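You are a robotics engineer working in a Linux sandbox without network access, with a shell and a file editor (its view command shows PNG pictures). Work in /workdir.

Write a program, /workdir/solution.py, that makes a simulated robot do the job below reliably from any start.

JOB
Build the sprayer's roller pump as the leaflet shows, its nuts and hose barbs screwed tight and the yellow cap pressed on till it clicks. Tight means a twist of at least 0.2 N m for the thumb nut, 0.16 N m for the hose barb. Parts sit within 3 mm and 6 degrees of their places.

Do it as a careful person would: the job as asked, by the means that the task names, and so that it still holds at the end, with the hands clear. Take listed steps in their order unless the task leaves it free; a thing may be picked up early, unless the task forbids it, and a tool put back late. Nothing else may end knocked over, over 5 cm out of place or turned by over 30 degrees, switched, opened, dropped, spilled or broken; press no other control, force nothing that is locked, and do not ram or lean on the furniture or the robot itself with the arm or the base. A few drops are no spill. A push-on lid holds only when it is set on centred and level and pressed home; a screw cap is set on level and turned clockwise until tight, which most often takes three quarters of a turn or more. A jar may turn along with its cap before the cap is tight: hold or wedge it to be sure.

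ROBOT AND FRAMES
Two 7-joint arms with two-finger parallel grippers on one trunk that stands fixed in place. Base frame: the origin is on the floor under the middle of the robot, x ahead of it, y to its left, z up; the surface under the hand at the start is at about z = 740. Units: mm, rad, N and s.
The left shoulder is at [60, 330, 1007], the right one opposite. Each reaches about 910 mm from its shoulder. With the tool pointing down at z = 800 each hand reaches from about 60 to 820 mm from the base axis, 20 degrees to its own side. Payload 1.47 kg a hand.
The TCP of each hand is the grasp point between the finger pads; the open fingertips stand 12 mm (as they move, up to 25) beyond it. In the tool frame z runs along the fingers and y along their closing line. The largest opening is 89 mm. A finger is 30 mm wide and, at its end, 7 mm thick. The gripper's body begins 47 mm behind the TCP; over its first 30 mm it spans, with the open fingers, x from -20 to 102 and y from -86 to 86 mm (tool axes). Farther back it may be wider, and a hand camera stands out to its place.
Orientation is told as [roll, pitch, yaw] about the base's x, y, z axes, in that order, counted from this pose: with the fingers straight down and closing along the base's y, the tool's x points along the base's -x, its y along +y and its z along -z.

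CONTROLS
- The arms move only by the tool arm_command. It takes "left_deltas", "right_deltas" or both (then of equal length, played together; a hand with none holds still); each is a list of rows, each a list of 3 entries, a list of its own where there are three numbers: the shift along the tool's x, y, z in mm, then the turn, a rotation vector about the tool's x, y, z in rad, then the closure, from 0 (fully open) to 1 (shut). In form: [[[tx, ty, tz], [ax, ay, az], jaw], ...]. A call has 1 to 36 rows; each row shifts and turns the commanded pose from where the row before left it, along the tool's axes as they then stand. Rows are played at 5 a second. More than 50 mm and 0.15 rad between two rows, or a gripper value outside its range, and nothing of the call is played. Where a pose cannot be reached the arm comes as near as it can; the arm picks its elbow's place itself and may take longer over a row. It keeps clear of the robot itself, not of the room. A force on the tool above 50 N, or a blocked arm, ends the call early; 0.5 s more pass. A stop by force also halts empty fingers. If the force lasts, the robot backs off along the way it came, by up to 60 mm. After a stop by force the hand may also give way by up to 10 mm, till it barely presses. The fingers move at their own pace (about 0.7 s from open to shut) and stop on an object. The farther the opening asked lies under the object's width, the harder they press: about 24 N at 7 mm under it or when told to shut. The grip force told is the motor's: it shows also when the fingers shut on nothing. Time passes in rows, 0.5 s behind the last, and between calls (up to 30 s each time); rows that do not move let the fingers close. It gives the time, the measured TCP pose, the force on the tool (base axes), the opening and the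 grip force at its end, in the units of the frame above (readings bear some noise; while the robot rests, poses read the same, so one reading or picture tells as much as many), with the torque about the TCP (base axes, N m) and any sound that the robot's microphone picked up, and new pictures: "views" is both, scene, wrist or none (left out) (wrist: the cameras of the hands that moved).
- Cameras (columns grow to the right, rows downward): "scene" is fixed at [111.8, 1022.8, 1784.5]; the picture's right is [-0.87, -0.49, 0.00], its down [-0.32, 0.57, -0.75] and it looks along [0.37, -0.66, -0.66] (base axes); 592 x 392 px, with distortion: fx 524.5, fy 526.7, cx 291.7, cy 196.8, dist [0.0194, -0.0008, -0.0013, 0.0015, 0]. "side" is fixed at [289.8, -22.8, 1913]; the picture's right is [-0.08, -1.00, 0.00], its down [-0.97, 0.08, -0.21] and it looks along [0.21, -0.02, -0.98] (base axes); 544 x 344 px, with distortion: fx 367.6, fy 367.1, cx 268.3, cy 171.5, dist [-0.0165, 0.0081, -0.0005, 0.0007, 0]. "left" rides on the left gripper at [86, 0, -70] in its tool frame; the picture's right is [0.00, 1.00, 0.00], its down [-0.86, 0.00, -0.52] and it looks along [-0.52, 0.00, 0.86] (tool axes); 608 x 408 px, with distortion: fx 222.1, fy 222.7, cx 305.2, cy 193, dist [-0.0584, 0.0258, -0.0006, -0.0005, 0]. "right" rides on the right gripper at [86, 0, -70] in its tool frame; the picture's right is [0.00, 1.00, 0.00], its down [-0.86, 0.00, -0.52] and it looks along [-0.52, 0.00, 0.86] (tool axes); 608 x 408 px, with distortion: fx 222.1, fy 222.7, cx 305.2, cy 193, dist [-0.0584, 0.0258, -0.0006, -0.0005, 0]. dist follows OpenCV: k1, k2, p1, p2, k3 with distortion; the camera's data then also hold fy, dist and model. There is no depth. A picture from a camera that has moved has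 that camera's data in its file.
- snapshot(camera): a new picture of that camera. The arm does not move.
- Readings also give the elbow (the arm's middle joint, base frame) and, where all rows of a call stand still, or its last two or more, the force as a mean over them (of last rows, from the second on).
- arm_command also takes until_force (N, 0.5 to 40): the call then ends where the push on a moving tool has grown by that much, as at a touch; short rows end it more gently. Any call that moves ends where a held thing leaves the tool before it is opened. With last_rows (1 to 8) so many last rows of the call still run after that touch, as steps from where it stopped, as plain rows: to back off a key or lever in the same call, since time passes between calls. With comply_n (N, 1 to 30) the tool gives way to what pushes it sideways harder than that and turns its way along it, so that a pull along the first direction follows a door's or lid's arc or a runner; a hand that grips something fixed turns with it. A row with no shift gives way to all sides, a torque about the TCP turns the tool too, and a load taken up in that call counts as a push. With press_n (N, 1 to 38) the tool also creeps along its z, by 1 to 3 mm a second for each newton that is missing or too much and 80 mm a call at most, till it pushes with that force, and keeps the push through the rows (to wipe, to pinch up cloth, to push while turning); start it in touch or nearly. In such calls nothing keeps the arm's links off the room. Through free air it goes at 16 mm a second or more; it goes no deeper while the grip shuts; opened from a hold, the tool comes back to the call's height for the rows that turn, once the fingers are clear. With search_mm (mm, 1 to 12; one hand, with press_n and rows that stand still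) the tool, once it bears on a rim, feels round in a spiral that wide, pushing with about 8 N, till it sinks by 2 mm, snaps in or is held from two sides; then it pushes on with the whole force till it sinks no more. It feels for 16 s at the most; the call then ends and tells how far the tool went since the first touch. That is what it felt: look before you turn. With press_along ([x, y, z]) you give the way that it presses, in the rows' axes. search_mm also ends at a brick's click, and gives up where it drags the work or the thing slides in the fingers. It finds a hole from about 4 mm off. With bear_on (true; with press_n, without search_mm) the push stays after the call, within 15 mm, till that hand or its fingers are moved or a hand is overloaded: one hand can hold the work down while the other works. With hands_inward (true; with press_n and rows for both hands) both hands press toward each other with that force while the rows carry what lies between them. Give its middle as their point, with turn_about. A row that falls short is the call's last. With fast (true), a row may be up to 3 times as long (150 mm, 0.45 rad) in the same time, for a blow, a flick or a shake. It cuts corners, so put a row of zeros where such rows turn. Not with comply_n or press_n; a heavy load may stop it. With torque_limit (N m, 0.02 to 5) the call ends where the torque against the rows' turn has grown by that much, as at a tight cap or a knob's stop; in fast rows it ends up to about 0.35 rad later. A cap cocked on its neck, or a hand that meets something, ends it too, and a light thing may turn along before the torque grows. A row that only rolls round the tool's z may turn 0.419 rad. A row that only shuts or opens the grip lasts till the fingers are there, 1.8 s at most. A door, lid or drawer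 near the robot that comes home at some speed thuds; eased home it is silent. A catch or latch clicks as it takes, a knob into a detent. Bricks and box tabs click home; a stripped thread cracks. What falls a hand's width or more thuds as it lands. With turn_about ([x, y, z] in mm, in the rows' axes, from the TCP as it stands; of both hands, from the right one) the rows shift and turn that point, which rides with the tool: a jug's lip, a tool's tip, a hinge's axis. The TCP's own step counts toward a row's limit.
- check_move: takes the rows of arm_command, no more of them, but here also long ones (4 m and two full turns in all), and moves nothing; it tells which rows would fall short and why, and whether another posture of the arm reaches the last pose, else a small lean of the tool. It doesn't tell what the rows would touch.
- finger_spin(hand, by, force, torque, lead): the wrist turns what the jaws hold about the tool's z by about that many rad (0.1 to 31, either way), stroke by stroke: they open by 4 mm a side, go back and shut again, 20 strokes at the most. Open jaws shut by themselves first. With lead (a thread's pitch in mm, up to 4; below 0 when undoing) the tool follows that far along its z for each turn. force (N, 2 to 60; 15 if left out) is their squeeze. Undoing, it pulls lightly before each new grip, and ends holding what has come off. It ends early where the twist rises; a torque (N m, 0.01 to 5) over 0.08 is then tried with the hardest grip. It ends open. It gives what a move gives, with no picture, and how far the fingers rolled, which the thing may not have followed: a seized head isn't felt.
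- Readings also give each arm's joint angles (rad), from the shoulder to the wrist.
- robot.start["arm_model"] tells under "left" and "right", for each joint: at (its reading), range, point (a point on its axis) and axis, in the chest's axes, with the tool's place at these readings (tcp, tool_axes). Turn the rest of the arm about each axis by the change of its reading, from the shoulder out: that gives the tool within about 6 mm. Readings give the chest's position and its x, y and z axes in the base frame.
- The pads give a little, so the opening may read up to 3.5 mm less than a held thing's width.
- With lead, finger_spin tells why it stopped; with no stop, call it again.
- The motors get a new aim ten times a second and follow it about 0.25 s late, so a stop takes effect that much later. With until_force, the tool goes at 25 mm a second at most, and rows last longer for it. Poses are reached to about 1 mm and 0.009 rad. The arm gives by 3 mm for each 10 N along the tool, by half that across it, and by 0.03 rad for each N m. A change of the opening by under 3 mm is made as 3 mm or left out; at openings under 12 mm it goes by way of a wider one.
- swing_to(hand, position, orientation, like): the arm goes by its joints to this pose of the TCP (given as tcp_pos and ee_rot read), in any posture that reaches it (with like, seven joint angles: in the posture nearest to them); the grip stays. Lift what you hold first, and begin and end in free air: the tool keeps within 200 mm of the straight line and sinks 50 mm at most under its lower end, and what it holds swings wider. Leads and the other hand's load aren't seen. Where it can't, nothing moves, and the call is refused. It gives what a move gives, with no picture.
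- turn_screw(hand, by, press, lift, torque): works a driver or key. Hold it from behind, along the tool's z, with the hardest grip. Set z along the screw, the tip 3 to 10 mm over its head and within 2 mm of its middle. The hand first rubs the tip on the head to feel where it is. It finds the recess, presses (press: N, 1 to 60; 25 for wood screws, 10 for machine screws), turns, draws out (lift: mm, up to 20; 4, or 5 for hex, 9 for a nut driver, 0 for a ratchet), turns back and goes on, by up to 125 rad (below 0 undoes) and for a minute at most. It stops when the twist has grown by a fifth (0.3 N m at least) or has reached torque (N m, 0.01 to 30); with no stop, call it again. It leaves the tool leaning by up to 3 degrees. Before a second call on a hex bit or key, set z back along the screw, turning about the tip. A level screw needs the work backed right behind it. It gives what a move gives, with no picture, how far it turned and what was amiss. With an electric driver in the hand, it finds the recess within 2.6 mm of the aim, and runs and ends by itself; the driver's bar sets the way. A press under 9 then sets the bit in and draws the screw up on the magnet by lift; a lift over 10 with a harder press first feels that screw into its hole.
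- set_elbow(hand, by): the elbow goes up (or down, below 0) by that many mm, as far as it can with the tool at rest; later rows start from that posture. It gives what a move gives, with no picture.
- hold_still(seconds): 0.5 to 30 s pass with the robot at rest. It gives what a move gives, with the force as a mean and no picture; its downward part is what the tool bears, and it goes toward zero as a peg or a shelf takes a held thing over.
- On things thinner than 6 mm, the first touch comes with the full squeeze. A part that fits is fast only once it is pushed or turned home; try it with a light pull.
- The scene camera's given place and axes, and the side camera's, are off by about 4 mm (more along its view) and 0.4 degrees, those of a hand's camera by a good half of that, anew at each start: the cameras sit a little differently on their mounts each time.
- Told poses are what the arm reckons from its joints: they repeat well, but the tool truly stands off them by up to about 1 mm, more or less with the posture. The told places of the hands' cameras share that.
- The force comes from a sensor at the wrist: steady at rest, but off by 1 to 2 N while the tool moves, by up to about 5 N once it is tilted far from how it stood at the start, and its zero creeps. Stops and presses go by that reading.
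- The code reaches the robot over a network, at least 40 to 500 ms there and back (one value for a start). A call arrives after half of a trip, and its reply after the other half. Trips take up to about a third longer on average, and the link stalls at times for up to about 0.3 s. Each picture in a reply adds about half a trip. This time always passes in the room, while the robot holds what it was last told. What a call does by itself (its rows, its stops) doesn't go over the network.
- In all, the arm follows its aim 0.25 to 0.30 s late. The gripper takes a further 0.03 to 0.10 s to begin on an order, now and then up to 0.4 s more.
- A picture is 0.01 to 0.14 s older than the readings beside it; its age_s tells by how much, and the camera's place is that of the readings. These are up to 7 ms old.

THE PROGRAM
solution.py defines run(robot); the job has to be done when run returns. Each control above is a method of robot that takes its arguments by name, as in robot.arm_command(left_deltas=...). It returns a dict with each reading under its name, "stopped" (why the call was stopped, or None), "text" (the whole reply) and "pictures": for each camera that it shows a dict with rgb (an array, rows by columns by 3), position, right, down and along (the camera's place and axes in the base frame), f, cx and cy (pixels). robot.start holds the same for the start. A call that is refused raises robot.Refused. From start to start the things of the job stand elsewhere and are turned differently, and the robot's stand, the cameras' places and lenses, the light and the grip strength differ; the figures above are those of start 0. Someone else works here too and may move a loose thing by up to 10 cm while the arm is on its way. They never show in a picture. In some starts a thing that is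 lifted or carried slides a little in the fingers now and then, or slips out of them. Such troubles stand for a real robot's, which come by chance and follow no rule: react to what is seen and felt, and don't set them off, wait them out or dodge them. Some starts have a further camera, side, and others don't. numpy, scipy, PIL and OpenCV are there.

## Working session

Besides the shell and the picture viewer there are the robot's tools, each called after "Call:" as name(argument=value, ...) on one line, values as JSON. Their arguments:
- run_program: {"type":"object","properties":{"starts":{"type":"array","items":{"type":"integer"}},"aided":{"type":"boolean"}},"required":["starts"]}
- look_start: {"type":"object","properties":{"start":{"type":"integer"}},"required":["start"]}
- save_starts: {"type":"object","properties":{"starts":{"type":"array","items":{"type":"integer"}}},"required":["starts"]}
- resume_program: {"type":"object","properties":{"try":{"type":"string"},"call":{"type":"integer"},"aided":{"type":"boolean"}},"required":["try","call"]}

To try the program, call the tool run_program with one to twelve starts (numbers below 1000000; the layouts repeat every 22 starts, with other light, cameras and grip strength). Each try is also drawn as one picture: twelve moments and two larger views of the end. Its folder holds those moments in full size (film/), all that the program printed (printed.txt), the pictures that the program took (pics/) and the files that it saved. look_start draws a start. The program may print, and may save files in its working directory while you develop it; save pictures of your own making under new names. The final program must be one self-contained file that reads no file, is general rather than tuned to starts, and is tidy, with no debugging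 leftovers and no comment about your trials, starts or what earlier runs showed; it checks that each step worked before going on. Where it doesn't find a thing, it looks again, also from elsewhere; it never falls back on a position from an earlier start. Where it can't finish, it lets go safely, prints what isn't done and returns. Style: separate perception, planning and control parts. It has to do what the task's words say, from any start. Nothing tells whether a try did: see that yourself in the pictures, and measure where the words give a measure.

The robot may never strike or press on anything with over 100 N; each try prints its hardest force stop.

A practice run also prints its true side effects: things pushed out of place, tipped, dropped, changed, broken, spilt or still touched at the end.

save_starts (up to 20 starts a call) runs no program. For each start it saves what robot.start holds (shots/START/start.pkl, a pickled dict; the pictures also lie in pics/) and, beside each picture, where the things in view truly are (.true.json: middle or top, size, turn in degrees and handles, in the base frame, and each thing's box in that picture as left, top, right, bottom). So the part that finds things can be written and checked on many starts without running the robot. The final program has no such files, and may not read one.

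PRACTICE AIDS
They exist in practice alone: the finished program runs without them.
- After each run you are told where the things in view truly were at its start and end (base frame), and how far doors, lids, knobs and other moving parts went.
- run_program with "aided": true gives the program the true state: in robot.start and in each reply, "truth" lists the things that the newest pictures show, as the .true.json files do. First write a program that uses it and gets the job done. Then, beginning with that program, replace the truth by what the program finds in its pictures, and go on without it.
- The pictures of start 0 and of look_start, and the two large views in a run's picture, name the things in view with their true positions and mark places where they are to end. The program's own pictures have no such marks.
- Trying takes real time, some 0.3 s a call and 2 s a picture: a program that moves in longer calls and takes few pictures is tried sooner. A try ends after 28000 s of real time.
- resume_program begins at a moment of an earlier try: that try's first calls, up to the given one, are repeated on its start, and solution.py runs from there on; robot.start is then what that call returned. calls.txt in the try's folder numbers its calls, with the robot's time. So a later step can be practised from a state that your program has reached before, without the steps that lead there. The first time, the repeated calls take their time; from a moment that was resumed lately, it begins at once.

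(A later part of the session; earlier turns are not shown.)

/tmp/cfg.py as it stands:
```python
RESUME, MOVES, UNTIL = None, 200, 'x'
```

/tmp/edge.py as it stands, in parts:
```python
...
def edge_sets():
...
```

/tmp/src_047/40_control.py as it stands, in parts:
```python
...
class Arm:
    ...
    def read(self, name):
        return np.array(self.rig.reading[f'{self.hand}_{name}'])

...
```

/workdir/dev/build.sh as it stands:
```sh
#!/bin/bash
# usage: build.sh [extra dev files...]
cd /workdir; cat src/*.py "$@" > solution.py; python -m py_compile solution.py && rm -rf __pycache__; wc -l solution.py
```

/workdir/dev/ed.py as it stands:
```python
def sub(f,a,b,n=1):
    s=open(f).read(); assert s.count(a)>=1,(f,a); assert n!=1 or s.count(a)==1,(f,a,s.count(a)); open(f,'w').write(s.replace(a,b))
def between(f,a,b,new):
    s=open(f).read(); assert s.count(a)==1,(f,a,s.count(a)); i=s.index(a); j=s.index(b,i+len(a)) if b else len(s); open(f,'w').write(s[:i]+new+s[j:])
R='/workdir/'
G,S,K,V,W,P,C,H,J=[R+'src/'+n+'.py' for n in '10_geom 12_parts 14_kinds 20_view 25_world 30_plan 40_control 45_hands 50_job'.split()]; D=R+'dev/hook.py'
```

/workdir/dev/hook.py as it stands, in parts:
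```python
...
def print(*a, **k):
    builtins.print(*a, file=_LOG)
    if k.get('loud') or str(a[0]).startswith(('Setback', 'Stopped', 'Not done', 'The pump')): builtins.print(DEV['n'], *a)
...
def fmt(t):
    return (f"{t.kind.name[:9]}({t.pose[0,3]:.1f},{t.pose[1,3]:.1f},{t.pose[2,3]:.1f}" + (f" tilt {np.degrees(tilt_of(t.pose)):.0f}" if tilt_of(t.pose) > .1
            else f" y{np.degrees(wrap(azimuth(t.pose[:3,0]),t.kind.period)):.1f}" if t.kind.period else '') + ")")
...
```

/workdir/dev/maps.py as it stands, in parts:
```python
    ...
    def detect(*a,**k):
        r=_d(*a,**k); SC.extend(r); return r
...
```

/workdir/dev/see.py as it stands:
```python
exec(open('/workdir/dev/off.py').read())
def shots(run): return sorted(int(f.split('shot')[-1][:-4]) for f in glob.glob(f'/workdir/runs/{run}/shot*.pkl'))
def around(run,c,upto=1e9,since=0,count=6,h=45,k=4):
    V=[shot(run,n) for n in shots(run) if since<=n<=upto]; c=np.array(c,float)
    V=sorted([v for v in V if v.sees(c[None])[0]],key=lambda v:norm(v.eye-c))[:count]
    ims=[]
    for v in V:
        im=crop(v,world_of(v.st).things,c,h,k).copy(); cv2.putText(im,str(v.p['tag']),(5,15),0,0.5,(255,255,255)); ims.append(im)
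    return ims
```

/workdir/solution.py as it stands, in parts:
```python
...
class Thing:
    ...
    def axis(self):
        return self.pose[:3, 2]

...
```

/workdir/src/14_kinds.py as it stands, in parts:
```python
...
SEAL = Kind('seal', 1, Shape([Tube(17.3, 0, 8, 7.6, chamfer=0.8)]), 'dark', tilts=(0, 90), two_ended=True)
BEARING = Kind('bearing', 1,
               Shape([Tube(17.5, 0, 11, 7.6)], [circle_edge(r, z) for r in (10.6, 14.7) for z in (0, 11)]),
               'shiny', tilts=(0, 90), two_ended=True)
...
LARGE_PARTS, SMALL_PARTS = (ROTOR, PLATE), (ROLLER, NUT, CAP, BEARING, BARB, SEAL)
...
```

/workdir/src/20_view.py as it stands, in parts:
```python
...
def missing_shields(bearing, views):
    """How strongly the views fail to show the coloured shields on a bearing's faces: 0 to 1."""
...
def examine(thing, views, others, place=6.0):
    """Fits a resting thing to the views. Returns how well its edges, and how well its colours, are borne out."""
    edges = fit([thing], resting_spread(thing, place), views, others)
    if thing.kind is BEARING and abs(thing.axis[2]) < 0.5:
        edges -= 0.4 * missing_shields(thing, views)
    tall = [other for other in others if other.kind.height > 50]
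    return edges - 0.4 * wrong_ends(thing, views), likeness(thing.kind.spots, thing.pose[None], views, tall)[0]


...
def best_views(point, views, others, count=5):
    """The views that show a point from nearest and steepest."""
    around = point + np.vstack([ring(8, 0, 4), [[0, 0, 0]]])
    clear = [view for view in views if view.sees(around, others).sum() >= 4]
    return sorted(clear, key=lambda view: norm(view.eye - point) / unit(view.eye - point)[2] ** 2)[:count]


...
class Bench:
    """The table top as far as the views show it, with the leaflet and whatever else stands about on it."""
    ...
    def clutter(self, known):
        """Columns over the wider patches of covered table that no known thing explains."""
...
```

```bash
cd /workdir; cat src/50_job.py
```

```text
# ======================================================================================================================
# The job
# ======================================================================================================================

SURVEY = ((-220, 100), (-220, 380), (-50, 380), (110, 350), (110, 90), (-50, 130))
SURVEY_TURNS = (0.0, 0.7, -0.7)
PUSH = 8.0
MOVES_PER_PART = 16


def find_pump(rig):
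    """Finds the pump body in the first pictures, or else from other places high over the bench."""
    views = [arm.view(rig.robot.start) for arm in rig.arms.values()]
    lookouts = itertools.product((0.0, 0.8, -0.8), rig.arms.values())
    while not (found := [thing for score, thing in detect([PUMP], views, []) if score > DOUBTFUL]):
        facing, arm = next(lookouts, (None, None))
        if not arm:
            raise Setback('the pump body is not to be found')
        arm.swing(tool_pose([450, SIDES[arm.hand] * 250, 1080], facing, 0.5))
        views.append(arm.look())
    return found[0]


class Builder:
    """Builds the pump seat by seat, and looks and plans anew after each move."""

    def __init__(self, rig, pump):
        self.rig, self.world = rig, World(pump)
        self.planner = Planner(self.world, {hand: arm.kinematics for hand, arm in rig.arms.items()})
        self.hands = Hands(rig, self.world, self.planner)
        self.open_seats = list(SEATS)
        self.surveys, self.map_stale, self.rollers_settled = 0, True, False

    def look_from(self, poses):
        views = []
        for pose in poses:
            self.hands.travel(pose)
            if self.hands.arm.opening < WIDEST:
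                self.hands.arm.open_to(WIDEST)
            views.append(self.hands.arm.look())
        return views

    def look_at_pump(self):
        """Close views of the pump from four sides."""
        base = self.world.pump.pose[:3, 3]
        bearing = azimuth(base - self.hands.arm.kinematics.shoulder)
        return self.look_from(tool_pose(base + 160 * Z, bearing + (quarter + 2.5) * np.pi / 2) for quarter in range(4))

    def look_round(self, arm):
        """Views of the arm's half of the bench, from other sides each time, and of the pump.

        The first views of the pump also tell how the camera sits on its mount.
        """
        pump, side = self.world.pump, SIDES[arm.hand]
        facing = side * SURVEY_TURNS[self.surveys % len(SURVEY_TURNS)]
        wide = self.look_from(tool_pose(pump.pose[:3, 3] + [x, side * y, 220], facing, 0.4) for x, y in SURVEY)
        close = self.look_at_pump()
        if not self.surveys:
            self.world.calibrate(close)
            for view in wide:
                view.remount()
        return wide + close

    def survey(self):
        """Maps the bench anew, and seeks further if a part for the next seats is lacking."""
        order = sorted(self.rig.arms, key=lambda hand: hand != self.hands.arm.hand, reverse=not self.surveys)
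        views = [view for hand in order for view in self.look_round(self.hands.use(hand))]
        self.world.map_bench(views)
        self.surveys, self.map_stale = self.surveys + 1, False
        if self.world.lacking(self.open_seats[0].kind):
            self.seek(self.open_seats[0].kind, views)

    def seek(self, kind, views):
        """Looks for a lacking part: on top of the pump, then in its seats, then closely at what might be one."""
        world = self.world
        seats = [seat for seat in self.open_seats if seat.kind is kind]
        places = [seat.pose(world, height) for seat in seats for height in (seat.release, seat.entry)]
        while world.lacking(kind) and world.add_perched(kind, places, views):
            pass
        for seat in [] if world.perched(kind) else seats:
            if world.lacking(kind) and seat.rim and self.shows_in_seat(seat, views) > 0.75:
                self.adopt(seat)
        for thing in [thing for thing in world.doubtful if thing.kind is kind][:3]:
            if world.lacking(kind):
                views.append(self.look_closely(thing))
                world.add_found([kind], views, world.loose)

    def adopt(self, seat):
        """Presses a part home that has fallen into its seat."""
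        above = seat.pose(self.world, SHAFT_TOP + 50)[:3, 3]
        arm = self.hands.use(self.planner.nearest_hand(above))
        self.hands.travel(tool_pose(above, azimuth(above - arm.kinematics.shoulder)))
        arm.open_to(seat.press_opening)
        self.press_home(seat, seat.pose(self.world))

    def look_closely(self, thing):
        arm = self.hands.use(self.planner.nearest_hand(thing.middle))
        self.hands.travel(self.planner.lookout(arm.hand, thing))
        return arm.look()

    def shows_in_seat(self, seat, views):
        """From 0 if the views show the seat empty to 1 if they show the part sunk into it."""
        thing = Thing(seat.kind, seat.pose(self.world))
        close = best_views(apply(thing.pose, (seat.kind.height + 2) * Z), views, [self.world.rotor], 3) or views
        return self.world.end_face_share(thing, close)

    def mark_seated(self, seat, pose):
        self.world.seated.append(Thing(seat.kind, pose))
        self.open_seats.remove(seat)

    def advance(self):
        """Makes one move toward filling the next seats."""
        world, kind = self.world, self.open_seats[0].kind
        things = world.perched(kind) or [thing for thing in world.loose if thing.kind is kind]
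        if kind is PLATE and not self.rollers_settled:
            self.settle_rollers()
            return
        if not things or self.map_stale:
            self.survey()
            return
        plan = self.planner.plan(things, [seat for seat in self.open_seats if seat.kind is kind], self.hands.arm.hand)
        if not plan and world.perched(kind):
            self.rake_out(things[0])
            return
        if not plan:
            raise Setback(f'there is no way to fetch the {kind.name}')
        spin = azimuth(plan.goal[:3, 0]) - azimuth(world.pump.pose[:3, 0])
        try:
            if not self.hands.pick(plan):
                return
            if plan.seat:
                self.insert(plan.seat, spin)
            else:
                self.hands.set_down(plan.release)
        except Setback:
            self.planner.shun(plan)
            raise

    def rake_out(self, thing):
        """Drags a part that has fallen among the studs to the pump's edge, where the fingers have room for it."""
        hand, tool, drag = self.planner.rake(thing)
        arm = self.hands.use(hand)
        self.hands.travel(shifted(tool, 30 * Z))
        arm.open_to(0)
        arm.feel(shifted(tool, (FACE - SHAFT_TOP) * Z), 3)
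        arm.rake(drag, 5)
        arm.rise(60)
        self.map_stale = True

    def insert(self, seat, spin):
        """Brings the held part into its seat, turned by spin against the pump, and makes it fast."""
        hands, world = self.hands, self.world
        arm, hold = hands.arm, hands.hold

        def tool_at(height):
            return hold.tool_for(turned(seat.pose(world, height), Z * spin))

        def short():
            return arm.tool[2, 3] - tool_at(seat.release)[2, 3]

        hands.travel(tool_at(seat.entry + 45))
        for height in (8, 3):
            view = arm.look()
            hands.check_hold(view)
            if world.locate_pump([view], [hold.follow(arm.tool)]) < 0.25:
                raise Setback('the pump does not show where it should')
            arm.move(tool_at(seat.entry + height))
        arm.press(short(), PUSH)
        for coax in (arm.feel_round, arm.wiggle):
            if short() > 2.5:
                coax(PUSH)
                arm.press(short(), PUSH)
        hands.check_grip()
        if short() > 2.5:
            raise Setback(f'the {seat.kind.name} does not go in')
        if seat.kind in THREADS:
            self.screw_in(seat, tool_at(seat.height)[2, 3])
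        hands.let_go(3.5)
        self.press_home(seat, turned(seat.pose(world), Z * spin))

    def screw_in(self, seat, bottom):
        """Turns the held part stroke by stroke until it is tight; the tool is at the bottom height by then."""
        arm, thread = self.hands.arm, THREADS[seat.kind]
        place = np.append(seat.pose(self.world)[:2, 3], arm.tool[2, 3])
        strokes = int((place[2] - bottom + 3) * 2 * np.pi / thread.lead / WRIST_END / 1.8) + 4
        for stroke in range(strokes):
            room_before = arm.wrist_room(1)
            step = 0.41 if place[2] - bottom > 2 + thread.lead else 0.16
            stopped = arm.roll(room_before, step, thread.lead * (stroke > 0), torque_limit=0.1)['stopped']
            place[2] = max(bottom, place[2] - (room_before - arm.wrist_room(1)) * thread.lead / (2 * np.pi))
            zero = self.grip_anew(place, 1)
            if stopped and self.tighten(thread, zero):
                if place[2] - bottom < 3.5:
                    return
                break
        for _ in range(stroke + 2):
            self.grip_anew(place, -1)
            arm.roll(-arm.wrist_room(-1), lead=thread.lead)
            place[2] = arm.tool[2, 3]
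        raise Setback(f'the {seat.kind.name} does not screw in as it should')

    def grip_anew(self, place, way):
        """Lets go, winds the wrist back for a stroke one way, and grips again. Returns the twist read when open."""
        arm, width = self.hands.arm, self.hands.hold.width
        arm.open_to(width + 7)
        arm.move(upright(arm.aim, place))
        arm.roll(-way * arm.wrist_room(-way))
        zero = arm.twist
        arm.grip(width)
        self.hands.check_grip()
        return zero

    def tighten(self, thread, zero):
        """Turns on in small steps until the twist is well over what is asked. Returns whether it got tight."""
        arm, most = self.hands.arm, 0.0
        for _ in range(14):
            arm.roll(0.06)
            most = max(most, arm.twist - zero)
            if most > thread.tight + 0.05:
                break
        return most > thread.tight + 0.01

    def press_home(self, seat, pose):
        """Checks a part that was let go in its seat: by sight if it sinks in, and by pressing on its top."""
        arm, world = self.hands.arm, self.world
        arm.rise(world.pump.pose[2, 3] + seat.top + 30 - arm.tip_height)
        view = arm.look()
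        if seat.rim and self.shows_in_seat(seat, [view]) < 0.35:
            raise Setback(f'the {seat.kind.name} does not show in its seat')
        arm.open_to(seat.press_opening)
        level = world.pump.pose[2, 3] + seat.top
        arm.move(upright(arm.aim, np.append(pose[:2, 3], level + fingertip(arm.width) + 10)))
        arm.press(12, PUSH)
        clicked = seat.kind is not CAP or (arm.tip_height > level - 3 and self.press_till_click())
        if arm.tip_height > level + 3:
            arm.wiggle(2 * PUSH)
            arm.press(0, PUSH)
        excess = arm.tip_height - level
        arm.rise(30)
        if excess < -3:
            raise Setback(f'the {seat.kind.name} is not in its seat')
        if excess > 3 or not clicked:
            raise Setback(f'the {seat.kind.name} is not home')
        self.mark_seated(seat, pose)
        if seat.kind in (ROTOR, PLATE):
            world.locate_pump([view])

    def press_till_click(self):
        """Presses ever harder on what the fingers bear on, and eases off. Returns whether it clicked."""
        arm = self.hands.arm

        def clicked():
            return any(word in sound for sound in self.rig.sounds for word in ('snap', 'click'))

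        for force in (18, 28, 38):
            if not clicked():
                arm.press(0, force)
        for _ in range(3):
            if not clicked():
                arm.head_for(shifted(arm.aim, -2.5 * Z), 2.5)
        arm.press(0, 2)
        return clicked()

    def settle_rollers(self):
        """Checks the rollers before the plate covers them, and walks those back that bounced outward in their slots."""
        world, hands = self.world, self.hands
        for _ in range(4):
            views = self.look_at_pump()
            world.locate_rollers(views)
            for seat in [seat for seat in SEATS if seat.kind is ROLLER and self.shows_in_seat(seat, views) < 0.35]:
                place = seat.pose(world)[:3, 3]
                world.seated.remove(min(world.seated, key=lambda thing: norm(thing.pose[:3, 3] - place)))
                self.open_seats.insert(0, seat)
                raise Setback('a slot is empty')
            inward = {thing: (world.rotor.middle - thing.middle) * [1, 1, 0] for thing in world.seated}
            strays = [thing for thing in inward if norm(inward[thing]) > SLOT_RADIUS + 2.4]
            if not strays:
                break
            for roller in strays:
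                hand, tool = self.planner.roller_push(roller)
                arm = hands.use(hand)
                hands.travel(shifted(tool, 65 * Z))
                arm.open_to(0)
                arm.move(shifted(tool, 4 * Z))
                arm.wring(3 * unit(inward[roller]), 10)
                arm.rise(65)
        self.rollers_settled = True

    def build(self):
        """Works on until every seat is filled, or until many moves in a row have filled none."""
        moves, left = 0, len(self.open_seats)
        while self.open_seats and moves < MOVES_PER_PART:
            self.rig.sounds.clear()
            try:
                self.advance()
            except (Setback, *FAILED_FITS) as setback:
                print(f'Setback: {setback}.')
                self.recover()
            moves, left = (moves + 1 if left == len(self.open_seats) else 0), len(self.open_seats)

    def recover(self):
        self.map_stale = True
        for attempt in range(5):
            try:
                self.hands.withdraw(put_back=attempt > 2)
                return
            except Setback as setback:
                print(f'Setback: {setback}.')
        raise Setback('the hand cannot be got clear')


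def run(robot):
    rig, open_seats = Rig(robot), SEATS
    try:
        builder = Builder(rig, find_pump(rig))
        open_seats = builder.open_seats
        try:
            builder.build()
        finally:
            builder.hands.stand_clear()
    except Setback as setback:
        print(f'Stopped: {setback}.')
    if open_seats:
        print('Not done:', ', '.join(f'{seat.kind.name} {seat.index + 1}' for seat in open_seats))
    else:
        print('The pump is built.')
```

```bash
cd /workdir; pkill -f dev/maps.py; cut -c1-200 /tmp/maps_new.txt | tail -n +17; cat > /tmp/edge4.py <<'E'
__name__='x'; exec(open('/tmp/edge.py').read())
for run,lo,V,w,t in edge_sets():
    w.bench=Bench(V); w.fixtures=[f for f in w.fixtures if f.kind.name!='clutter']; w.clutter=w.bench.clutter([x for x in w.things if x.kind not in SMALL_PARTS])
    w.loose=[x for x in w.loose if x.kind not in (SEAL,BEARING)]
    r=detect([SEAL],V,w.things,w.trust,3)
    print(run,lo,[(fmt(x,s),np.round(examine(x,best_views(x.middle,V,w.things),w.things),2)) for s,x in r][:3],flush=True)
E
python /tmp/edge4.py
```

```text
32_start136 97 17s e1.2    ['roller true [635.  22. 823.] 90 got None']
32_start136 182 21s e1.0    ['roller true [628.  37. 824.] 100 got None']
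048_start309 77 [('seal[1.13](359.0,182.2,757.0 tilt 90)', array([0.67, 0.28])), ('seal[0.95](670.5,85.2,765.3 tilt 90)', array([0.22, 0.74])), ('seal[0.93](574.1,208.0,765.4 tilt 91)', array([0.19, 0.58]))]
048_start309 121 [('seal[1.33](350.7,181.7,757.2 tilt 90)', array([0.73, 0.6 ])), ('seal[1.00](670.6,75.5,765.2 tilt 91)', array([0.25, 0.73])), ('seal[0.94](574.3,207.9,765.3 tilt 90)', array([0.27, 0.56]))]
048_start314 73 [('seal[1.45](667.3,462.6,757.5 tilt 90)', array([0.66, 0.79])), ('seal[0.98](631.3,117.2,765.1 tilt 89)', array([0.29, 0.65])), ('seal[0.89](528.5,209.3,756.9 tilt 89)', array([0.25, 0.4 ]))]
048_start314 117 [('seal[1.58](669.1,463.3,757.4 tilt 90)', array([0.72, 0.85])), ('seal[0.93](630.0,117.7,765.2 tilt 91)', array([0.26, 0.54])), ('seal[0.92](563.3,266.8,765.3 tilt 90)', array([0.13, 0.57]))]
048_start320 72 [('seal[1.56](497.3,359.3,757.5 tilt 90)', array([0.74, 0.84])), ('seal[0.90](401.3,231.5,781.6 tilt 90)', array([ 0.28, -0.14])), ('seal[0.90](555.2,45.7,765.3 tilt 90)', array([0.15, 0.38]))]
048_start320 115 [('seal[1.52](497.7,359.3,757.7 tilt 90)', array([0.79, 0.87])), ('seal[0.89](640.1,166.3,765.3 tilt 91)', array([0.16, 0.58])), ('seal[0.87](626.2,-5.1,765.3 tilt 90)', array([0.26, 0.54]))]
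048_start325 74 [('seal[1.50](493.7,464.2,757.0 tilt 89)', array([0.73, 0.77])), ('seal[0.92](561.3,167.3,765.3 tilt 90)', array([0.2 , 0.52])), ('seal[0.88](627.9,203.2,765.3 tilt 90)', array([0.18, 0.61]))]
048_start325 119 [('seal[1.47](493.0,464.9,756.5 tilt 90)', array([0.69, 0.82])), ('seal[0.92](564.6,169.9,765.3 tilt 91)', array([0.12, 0.54])), ('seal[0.89](575.0,208.0,765.4 tilt 90)', array([0.29, 0.47]))]
```

```bash
cd /workdir; python - <<'E'
exec(open('/workdir/dev/ed.py').read())
sub(V,'''    if thing.kind is BEARING and abs(thing.axis[2]) < 0.5:
        edges -= 0.4 * missing_shields(thing, views)
''','''    if thing.kind in (SEAL, BEARING) and abs(thing.axis[2]) < 0.5:  # many an edge on the bench looks like such a ring
        edges -= 0.15 if thing.kind is SEAL else 0.4 * missing_shields(thing, views)
''')
E
awk 'length>120' src/*.py; cat dev/mk.sh; dev/mk.sh 0 999 none dev/x13.py; tail -32 solution.py | head -8
(time python dev/maps.py '043*,040*,036*,032*' '[k for k in keys if k[1]==0 or k[0] in ("032_start101","032_start109")]') > /tmp/maps_new.txt 2>&1 &
```

```text
#!/bin/bash
# usage: mk.sh RESUME MOVES UNTIL [runfile]
cd /workdir; r=None; [ "$1" != "-" ] && r="'/workdir/runs/$1.pkl'"
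echo "RESUME, MOVES, UNTIL = $r, $2, '$3'" > /tmp/cfg.py
dev/build.sh dev/hook.py /tmp/cfg.py ${4:-dev/run1.py}
2469 solution.py
    for h, a in b.rig.arms.items(): a.aim, a.opening, a.camera.mount, a.camera.gain = s['arms'][h]
    return b
def _rollers(w, r, v):
    ro = [t for t in DEV['truth'] if t['name'] == 'slotted rotor']; f = lambda d: (int(round(np.degrees(azimuth(d)) / 45)) % 8, round(float(norm(d[:2])), 1))
    print('   # radii', [a for _, a in sorted(f(t.middle - w.rotor.middle) for t in w.seated if t.kind is ROLLER)], fmt(w.rotor),
          *([ro[0]['yaw'], [a for _, a in sorted(f(np.array(t['centre']) - ro[0]['centre']) for t in DEV['truth'] if t['name'] == 'pump roller')]] if ro else []))
wrap_(World, 'locate_rollers', _rollers)
RESUME, MOVES, UNTIL = '/workdir/runs/0.pkl', 999, 'none'
```

```bash
cd /workdir; dev/mk.sh - 999 none dev/x13.py; grep -n "^RESUME" solution.py
```

```text
2469 solution.py
2445:RESUME, MOVES, UNTIL = None, 999, 'none'
```

Call:
run_program(starts=[309,314,320,325], aided=true)

```text
start 309: the program ran to its end; ended at 438 s after 192 calls; force stops 0; side effects: none; picture: runs/049_start309/film.png
truly, at the start (base frame, mm): slotted rotor middle [726.0, 124.0, 795.0], turned -98.0 degrees; pump roller middle [388.0, 46.0, 762.0], turned 23.0 degrees; pump roller middle [465.0, -301.0, 762.0], turned -54.0 degrees; pump roller middle [442.0, -37.0, 762.0], turned -46.0 degrees; pump roller middle [738.0, -176.0, 762.0], turned 15.0 degrees; pump roller middle [467.0, 5.0, 762.0], turned 58.0 degrees; pump roller middle [675.0, -222.0, 762.0], turned 102.0 degrees; pump roller middle [352.0, -16.0, 762.0], turned -25.0 degrees; pump roller middle [417.0, -151.0, 762.0], turned 38.0 degrees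; end plate middle [613.0, 466.0, 752.0], turned 66.0 degrees; shaft seal middle [474.0, 115.0, 744.0], turned 65.0 degrees; pump bearing middle [721.0, 324.0, 745.0], turned 177.0 degrees; thumb nut middle [748.0, 265.0, 751.0], turned 43.0 degrees; thumb nut middle [422.0, -239.0, 751.0], turned 135.0 degrees; thumb nut middle [754.0, -7.0, 751.0], turned -147.0 degrees; thumb nut middle [684.0, -148.0, 751.0], turned -8.0 degrees
truly, at the end (base frame, mm): slotted rotor middle [726.0, 124.0, 795.0], turned -98.0 degrees; pump roller middle [388.0, 46.0, 762.0], turned 23.0 degrees; pump roller middle [465.0, -301.0, 762.0], turned -54.0 degrees; pump roller middle [442.0, -37.0, 762.0], turned -46.0 degrees; pump roller middle [738.0, -176.0, 762.0], turned 15.0 degrees; pump roller middle [467.0, 5.0, 762.0], turned 58.0 degrees; pump roller middle [675.0, -222.0, 762.0], turned 102.0 degrees; pump roller middle [352.0, -16.0, 762.0], turned -25.0 degrees; pump roller middle [417.0, -151.0, 762.0], turned 38.0 degrees; end plate middle [613.0, 466.0, 752.0], turned 66.0 degrees; shaft seal middle [425.0, 145.0, 744.0], turned 30.0 degrees; pump bearing middle [425.0, 284.0, 745.0], turned -76.0 degrees; thumb nut middle [748.0, 265.0, 751.0], turned 43.0 degrees; thumb nut middle [422.0, -239.0, 751.0], turned 135.0 degrees; thumb nut middle [754.0, -7.0, 751.0], turned -147.0 degrees; thumb nut middle [684.0, -148.0, 751.0], turned -8.0 degrees
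59 Setback: no, stood seal(423.9,141.0,757.2 tilt 90)
74 Setback: no, stood bearing(668.6,290.2,757.3 tilt 90)
176 Setback: no, ends seal ['seal(424.9,144.4,740.0)']
192 Setback: no, ends bearing ['bearing(424.9,284.7,740.1)']

start 314: the program ran to its end; ended at 350 s after 172 calls; force stops 0; side effects: none; picture: runs/049_start314/film.png
truly, at the start (base frame, mm): slotted rotor middle [374.0, 275.0, 795.0], turned 172.0 degrees; pump roller middle [679.0, -72.0, 762.0], turned 151.0 degrees; pump roller middle [481.0, -46.0, 762.0], turned -151.0 degrees; pump roller middle [643.0, -237.0, 762.0], turned -68.0 degrees; pump roller middle [777.0, -270.0, 762.0], turned 32.0 degrees; pump roller middle [474.0, 249.0, 762.0], turned -99.0 degrees; pump roller middle [753.0, 186.0, 762.0], turned -41.0 degrees; pump roller middle [788.0, -149.0, 762.0], turned -12.0 degrees; pump roller middle [729.0, 113.0, 762.0], turned 42.0 degrees; end plate middle [582.0, 611.0, 752.0], turned 66.0 degrees; shaft seal middle [816.0, 524.0, 744.0], turned 32.0 degrees; pump bearing middle [911.0, 455.0, 745.0], turned 77.0 degrees; thumb nut middle [749.0, -98.0, 751.0], turned 93.0 degrees; thumb nut middle [595.0, -215.0, 751.0], turned -128.0 degrees; thumb nut middle [690.0, -10.0, 751.0], turned 96.0 degrees; thumb nut middle [656.0, -146.0, 751.0], turned 133.0 degrees
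truly, at the end (base frame, mm): slotted rotor middle [374.0, 275.0, 795.0], turned 172.0 degrees; pump roller middle [679.0, -72.0, 762.0], turned 151.0 degrees; pump roller middle [481.0, -46.0, 762.0], turned -151.0 degrees; pump roller middle [643.0, -237.0, 762.0], turned -68.0 degrees; pump roller middle [777.0, -270.0, 762.0], turned 32.0 degrees; pump roller middle [474.0, 249.0, 762.0], turned -99.0 degrees; pump roller middle [753.0, 186.0, 762.0], turned -41.0 degrees; pump roller middle [788.0, -149.0, 762.0], turned -12.0 degrees; pump roller middle [729.0, 113.0, 762.0], turned 42.0 degrees; end plate middle [582.0, 611.0, 752.0], turned 66.0 degrees; shaft seal middle [390.0, 530.0, 744.0], turned 128.0 degrees; pump bearing middle [429.0, 182.0, 758.0], turned 31.0 degrees; thumb nut middle [749.0, -98.0, 751.0], turned 93.0 degrees; thumb nut middle [595.0, -215.0, 751.0], turned -128.0 degrees; thumb nut middle [690.0, -10.0, 751.0], turned 96.0 degrees; thumb nut middle [656.0, -146.0, 751.0], turned 133.0 degrees
56 Setback: no, stood seal(674.3,458.8,757.2 tilt 90)
72 Setback: no, stood bearing(422.2,184.9,757.4 tilt 90)
172 Setback: no, ends seal ['seal(389.5,530.1,740.1)']
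172 Setback: no, ends bearing []

start 320: the program ran to its end; ended at 424 s after 187 calls; force stops 0; side effects: none; picture: runs/049_start320/film.png
truly, at the start (base frame, mm): slotted rotor middle [357.0, 215.0, 792.0], turned 103.0 degrees; pump roller middle [729.0, 146.0, 762.0], turned -25.0 degrees; pump roller middle [395.0, -123.0, 762.0], turned 24.0 degrees; pump roller middle [484.0, -341.0, 762.0], turned 11.0 degrees; pump roller middle [476.0, -24.0, 762.0], turned -81.0 degrees; pump roller middle [598.0, -407.0, 762.0], turned 68.0 degrees; pump roller middle [732.0, -29.0, 762.0], turned 161.0 degrees; pump roller middle [780.0, -139.0, 762.0], turned 178.0 degrees; pump roller middle [724.0, -289.0, 762.0], turned 110.0 degrees; end plate middle [711.0, 579.0, 752.0], turned -20.0 degrees; shaft seal middle [733.0, 260.0, 744.0], turned -172.0 degrees; pump bearing middle [620.0, 316.0, 745.0], turned 38.0 degrees; thumb nut middle [747.0, 86.0, 751.0], turned -7.0 degrees; thumb nut middle [451.0, 98.0, 751.0], turned -168.0 degrees; thumb nut middle [574.0, -324.0, 751.0], turned 71.0 degrees; thumb nut middle [693.0, -138.0, 751.0], turned 10.0 degrees
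truly, at the end (base frame, mm): slotted rotor middle [357.0, 215.0, 792.0], turned 103.0 degrees; pump roller middle [729.0, 146.0, 762.0], turned -25.0 degrees; pump roller middle [395.0, -123.0, 762.0], turned 24.0 degrees; pump roller middle [484.0, -341.0, 762.0], turned 11.0 degrees; pump roller middle [476.0, -24.0, 762.0], turned -81.0 degrees; pump roller middle [598.0, -407.0, 762.0], turned 68.0 degrees; pump roller middle [732.0, -29.0, 762.0], turned 161.0 degrees; pump roller middle [780.0, -139.0, 762.0], turned 178.0 degrees; pump roller middle [724.0, -289.0, 762.0], turned 110.0 degrees; end plate middle [711.0, 579.0, 752.0], turned -20.0 degrees; shaft seal middle [493.0, 391.0, 744.0], turned -105.0 degrees; pump bearing middle [670.0, 321.0, 745.0], turned 29.0 degrees; thumb nut middle [747.0, 86.0, 751.0], turned -7.0 degrees; thumb nut middle [451.0, 98.0, 751.0], turned -168.0 degrees; thumb nut middle [574.0, -324.0, 751.0], turned 71.0 degrees; thumb nut middle [693.0, -138.0, 751.0], turned 10.0 degrees
57 Setback: no, stood seal(498.3,353.1,757.1 tilt 90)
72 Setback: no, stood bearing(670.0,314.4,757.5 tilt 90)
170 Setback: no, ends seal ['seal(494.5,390.3,740.0)']
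187 Setback: no, ends bearing ['bearing(670.0,319.3,740.1)']

start 325: the program ran to its end; ended at 363 s after 175 calls; force stops 0; side effects: none; picture: runs/049_start325/film.png
truly, at the start (base frame, mm): slotted rotor middle [695.0, 317.0, 795.0], turned -76.0 degrees; pump roller middle [446.0, 134.0, 762.0], turned 107.0 degrees; pump roller middle [462.0, -31.0, 762.0], turned -174.0 degrees; pump roller middle [774.0, -34.0, 762.0], turned -93.0 degrees; pump roller middle [356.0, -136.0, 762.0], turned 97.0 degrees; pump roller middle [410.0, -205.0, 762.0], turned 82.0 degrees; pump roller middle [786.0, -154.0, 762.0], turned -22.0 degrees; pump roller middle [712.0, -13.0, 762.0], turned -99.0 degrees; pump roller middle [757.0, -211.0, 762.0], turned 47.0 degrees; end plate middle [612.0, 602.0, 752.0], turned 102.0 degrees; shaft seal middle [503.0, 462.0, 744.0], turned -52.0 degrees; pump bearing middle [451.0, 213.0, 745.0], turned -127.0 degrees; thumb nut middle [412.0, 45.0, 751.0], turned 35.0 degrees; thumb nut middle [661.0, -290.0, 751.0], turned 160.0 degrees; thumb nut middle [738.0, 67.0, 751.0], turned 157.0 degrees; thumb nut middle [647.0, -51.0, 751.0], turned -179.0 degrees
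truly, at the end (base frame, mm): slotted rotor middle [695.0, 317.0, 795.0], turned -76.0 degrees; pump roller middle [446.0, 134.0, 762.0], turned 107.0 degrees; pump roller middle [462.0, -31.0, 762.0], turned -174.0 degrees; pump roller middle [774.0, -34.0, 762.0], turned -93.0 degrees; pump roller middle [356.0, -136.0, 762.0], turned 97.0 degrees; pump roller middle [410.0, -205.0, 762.0], turned 82.0 degrees; pump roller middle [786.0, -154.0, 762.0], turned -22.0 degrees; pump roller middle [712.0, -13.0, 762.0], turned -99.0 degrees; pump roller middle [757.0, -211.0, 762.0], turned 47.0 degrees; end plate middle [612.0, 602.0, 752.0], turned 102.0 degrees; shaft seal middle [425.0, 530.0, 744.0], turned -46.0 degrees; pump bearing middle [424.0, 214.0, 758.0], turned -164.0 degrees; thumb nut middle [412.0, 45.0, 751.0], turned 35.0 degrees; thumb nut middle [661.0, -290.0, 751.0], turned 160.0 degrees; thumb nut middle [738.0, 67.0, 751.0], turned 157.0 degrees; thumb nut middle [647.0, -51.0, 751.0], turned -179.0 degrees
58 Setback: no, stood seal(490.5,458.8,757.2 tilt 90)
73 Setback: no, stood bearing(423.7,219.7,757.3 tilt 90)
171 Setback: no, ends seal ['seal(424.9,530.0,740.1)']
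175 Traceback (most recent call last):
  File "solution.py", line 2467, in run
    if plan and b.hands.pick(plan): b.hands.set_down(plan.release)
                ~~~~~~~~~~~~^^^^^^
  File "solution.py", line 1950, in pick
    raise Setback(f'the {thing.kind.name} is not where it was')
<run_path>.Setback: the bearing is not where it was
```

```bash
cd /workdir; tail -12 runs/049_start325/log.txt | cut -c1-250; grep "found bearing\|# A" runs/049_*/log.txt | grep bearing | cut -c1-220; cut -c1-250 /tmp/maps_new.txt
```

```text
172 l arm_c 2  t359 [443.7 530.  828.6] F [0.5 1.1 1.3] w 46.7 g 0.1 tw 0.02  
173 l swing   t362 [418.  228.9 835.6] F [-0.8  0.9  0.4] w 46.7 g 0.0 tw -0.02  
174 l arm_c 1  t363 [418.2 228.8 835.7] F [-0.9  1.1  0.4] w 49.9 g 0.0 tw -0.01  
   # A 175 bearing(422.2,221.2,758.2 tilt 98) 0.41 moved [ 0.33 -0.72  0.04] err [-1.31  1.8  -0.62] tilt 90 yaw -164.0
Traceback (most recent call last):
  File "solution.py", line 2467, in run
    if plan and b.hands.pick(plan): b.hands.set_down(plan.release)
                ~~~~~~~~~~~~^^^^^^
  File "solution.py", line 1950, in pick
    raise Setback(f'the {thing.kind.name} is not where it was')
<run_path>.Setback: the bearing is not where it was

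runs/049_start309/log.txt:   # A 64 bearing(721.0,324.2,750.6 tilt 180) 0.92 moved [ 0.08  0.18 -0.21] err [0.01 0.24 0.08] tilt 0 yaw 177.0
runs/049_start309/log.txt:   # found bearing(658.4,287.6,756.7 tilt 90) err [-0.15  0.31 -1.28] tilt 90 yaw 15.0
runs/049_start309/log.txt:   # A 181 bearing(659.1,286.6,756.7 tilt 90) 0.77 moved [ 0.59 -1.02 -0.04] err [ 0.44 -0.72 -1.32] tilt 90 yaw 15.0
runs/049_start314/log.txt:   # A 61 bearing(912.0,454.4,750.4 tilt 180) 0.93 moved [-0.53  1.15 -0.03] err [ 1.04 -0.64 -0.13] tilt 0 yaw 77.0
runs/049_start320/log.txt:   # A 62 bearing(620.7,315.5,750.2 tilt 180) 0.94 moved [-0.02 -0.07 -0.22] err [ 0.66 -0.53 -0.31] tilt 0 yaw 38.0
runs/049_start320/log.txt:   # found bearing(667.0,326.2,756.6 tilt 89) err [-0.01 -0.34 -1.3 ] tilt 90 yaw -179.0
runs/049_start320/log.txt:   # found bearing(667.5,326.3,757.0 tilt 90) err [ 0.51 -0.22 -1.03] tilt 90 yaw -179.0
runs/049_start320/log.txt:   # A 175 bearing(667.1,325.4,757.0 tilt 90) 0.64 moved [-0.32 -0.9   0.02] err [ 0.19 -1.12 -1.01] tilt 90 yaw -179.0
runs/049_start325/log.txt:   # A 63 bearing(451.8,212.3,750.7 tilt 180) 0.93 moved [ 0.47  0.32 -0.21] err [ 0.76 -0.67  0.16] tilt 0 yaw -127.0
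runs/049_start325/log.txt:   # found bearing(421.5,219.1,757.0 tilt 90) err [-0.84 -0.11 -1.  ] tilt 90 yaw -164.0
runs/049_start325/log.txt:   # found bearing(420.8,221.7,758.1 tilt 98) err [-1.64  2.52 -0.66] tilt 90 yaw -164.0
runs/049_start325/log.txt:   # A 175 bearing(422.2,221.2,758.2 tilt 98) 0.41 moved [ 0.33 -0.72  0.04] err [-1.31  1.8  -0.62] tilt 90 yaw -164.0
32_start101 0 31s e0.7    
32_start101 45 27s e0.9    
32_start101 226 102s e1.4 {'thumb nut': 1, 'hose barb': 1, 'seal': 1}  ('unused', ['hose b[0.96](927.0,-498.1,756.1 tilt 97)']) ['seal true [575.  84. 838.] 138 got None', 'thumb nut true [580. 134. 836.] 90 got None']
32_start101 304 117s e0.0 {'thumb nut': 1, 'bearing': 1, 'seal': 1}   
32_start107 0 29s e1.0    
32_start109 0 28s e1.7    
32_start109 164 115s e1.8 {'thumb nut': 1, 'seal': 1}   ['seal true [614.  50. 827.] 180 got None', 'thumb nut true [648.  23. 836.] 90 got None']
32_start109 256 152s e2.8 {'thumb nut': 2, 'cap': 1, 'bearing': 1, 'seal': 1}   ['roller true [ 844. -348.  762.] 0 got roller(843.2,-351.1,740.0)', 'seal true [618.  52. 827.] 180 got None', 'bearing true [595.  37. 841.] 90 got None', 'thumb nut tr
32_start118 0 30s e1.1    
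32_start119 0 28s e1.3    
32_start136 0 17s e0.6    
```

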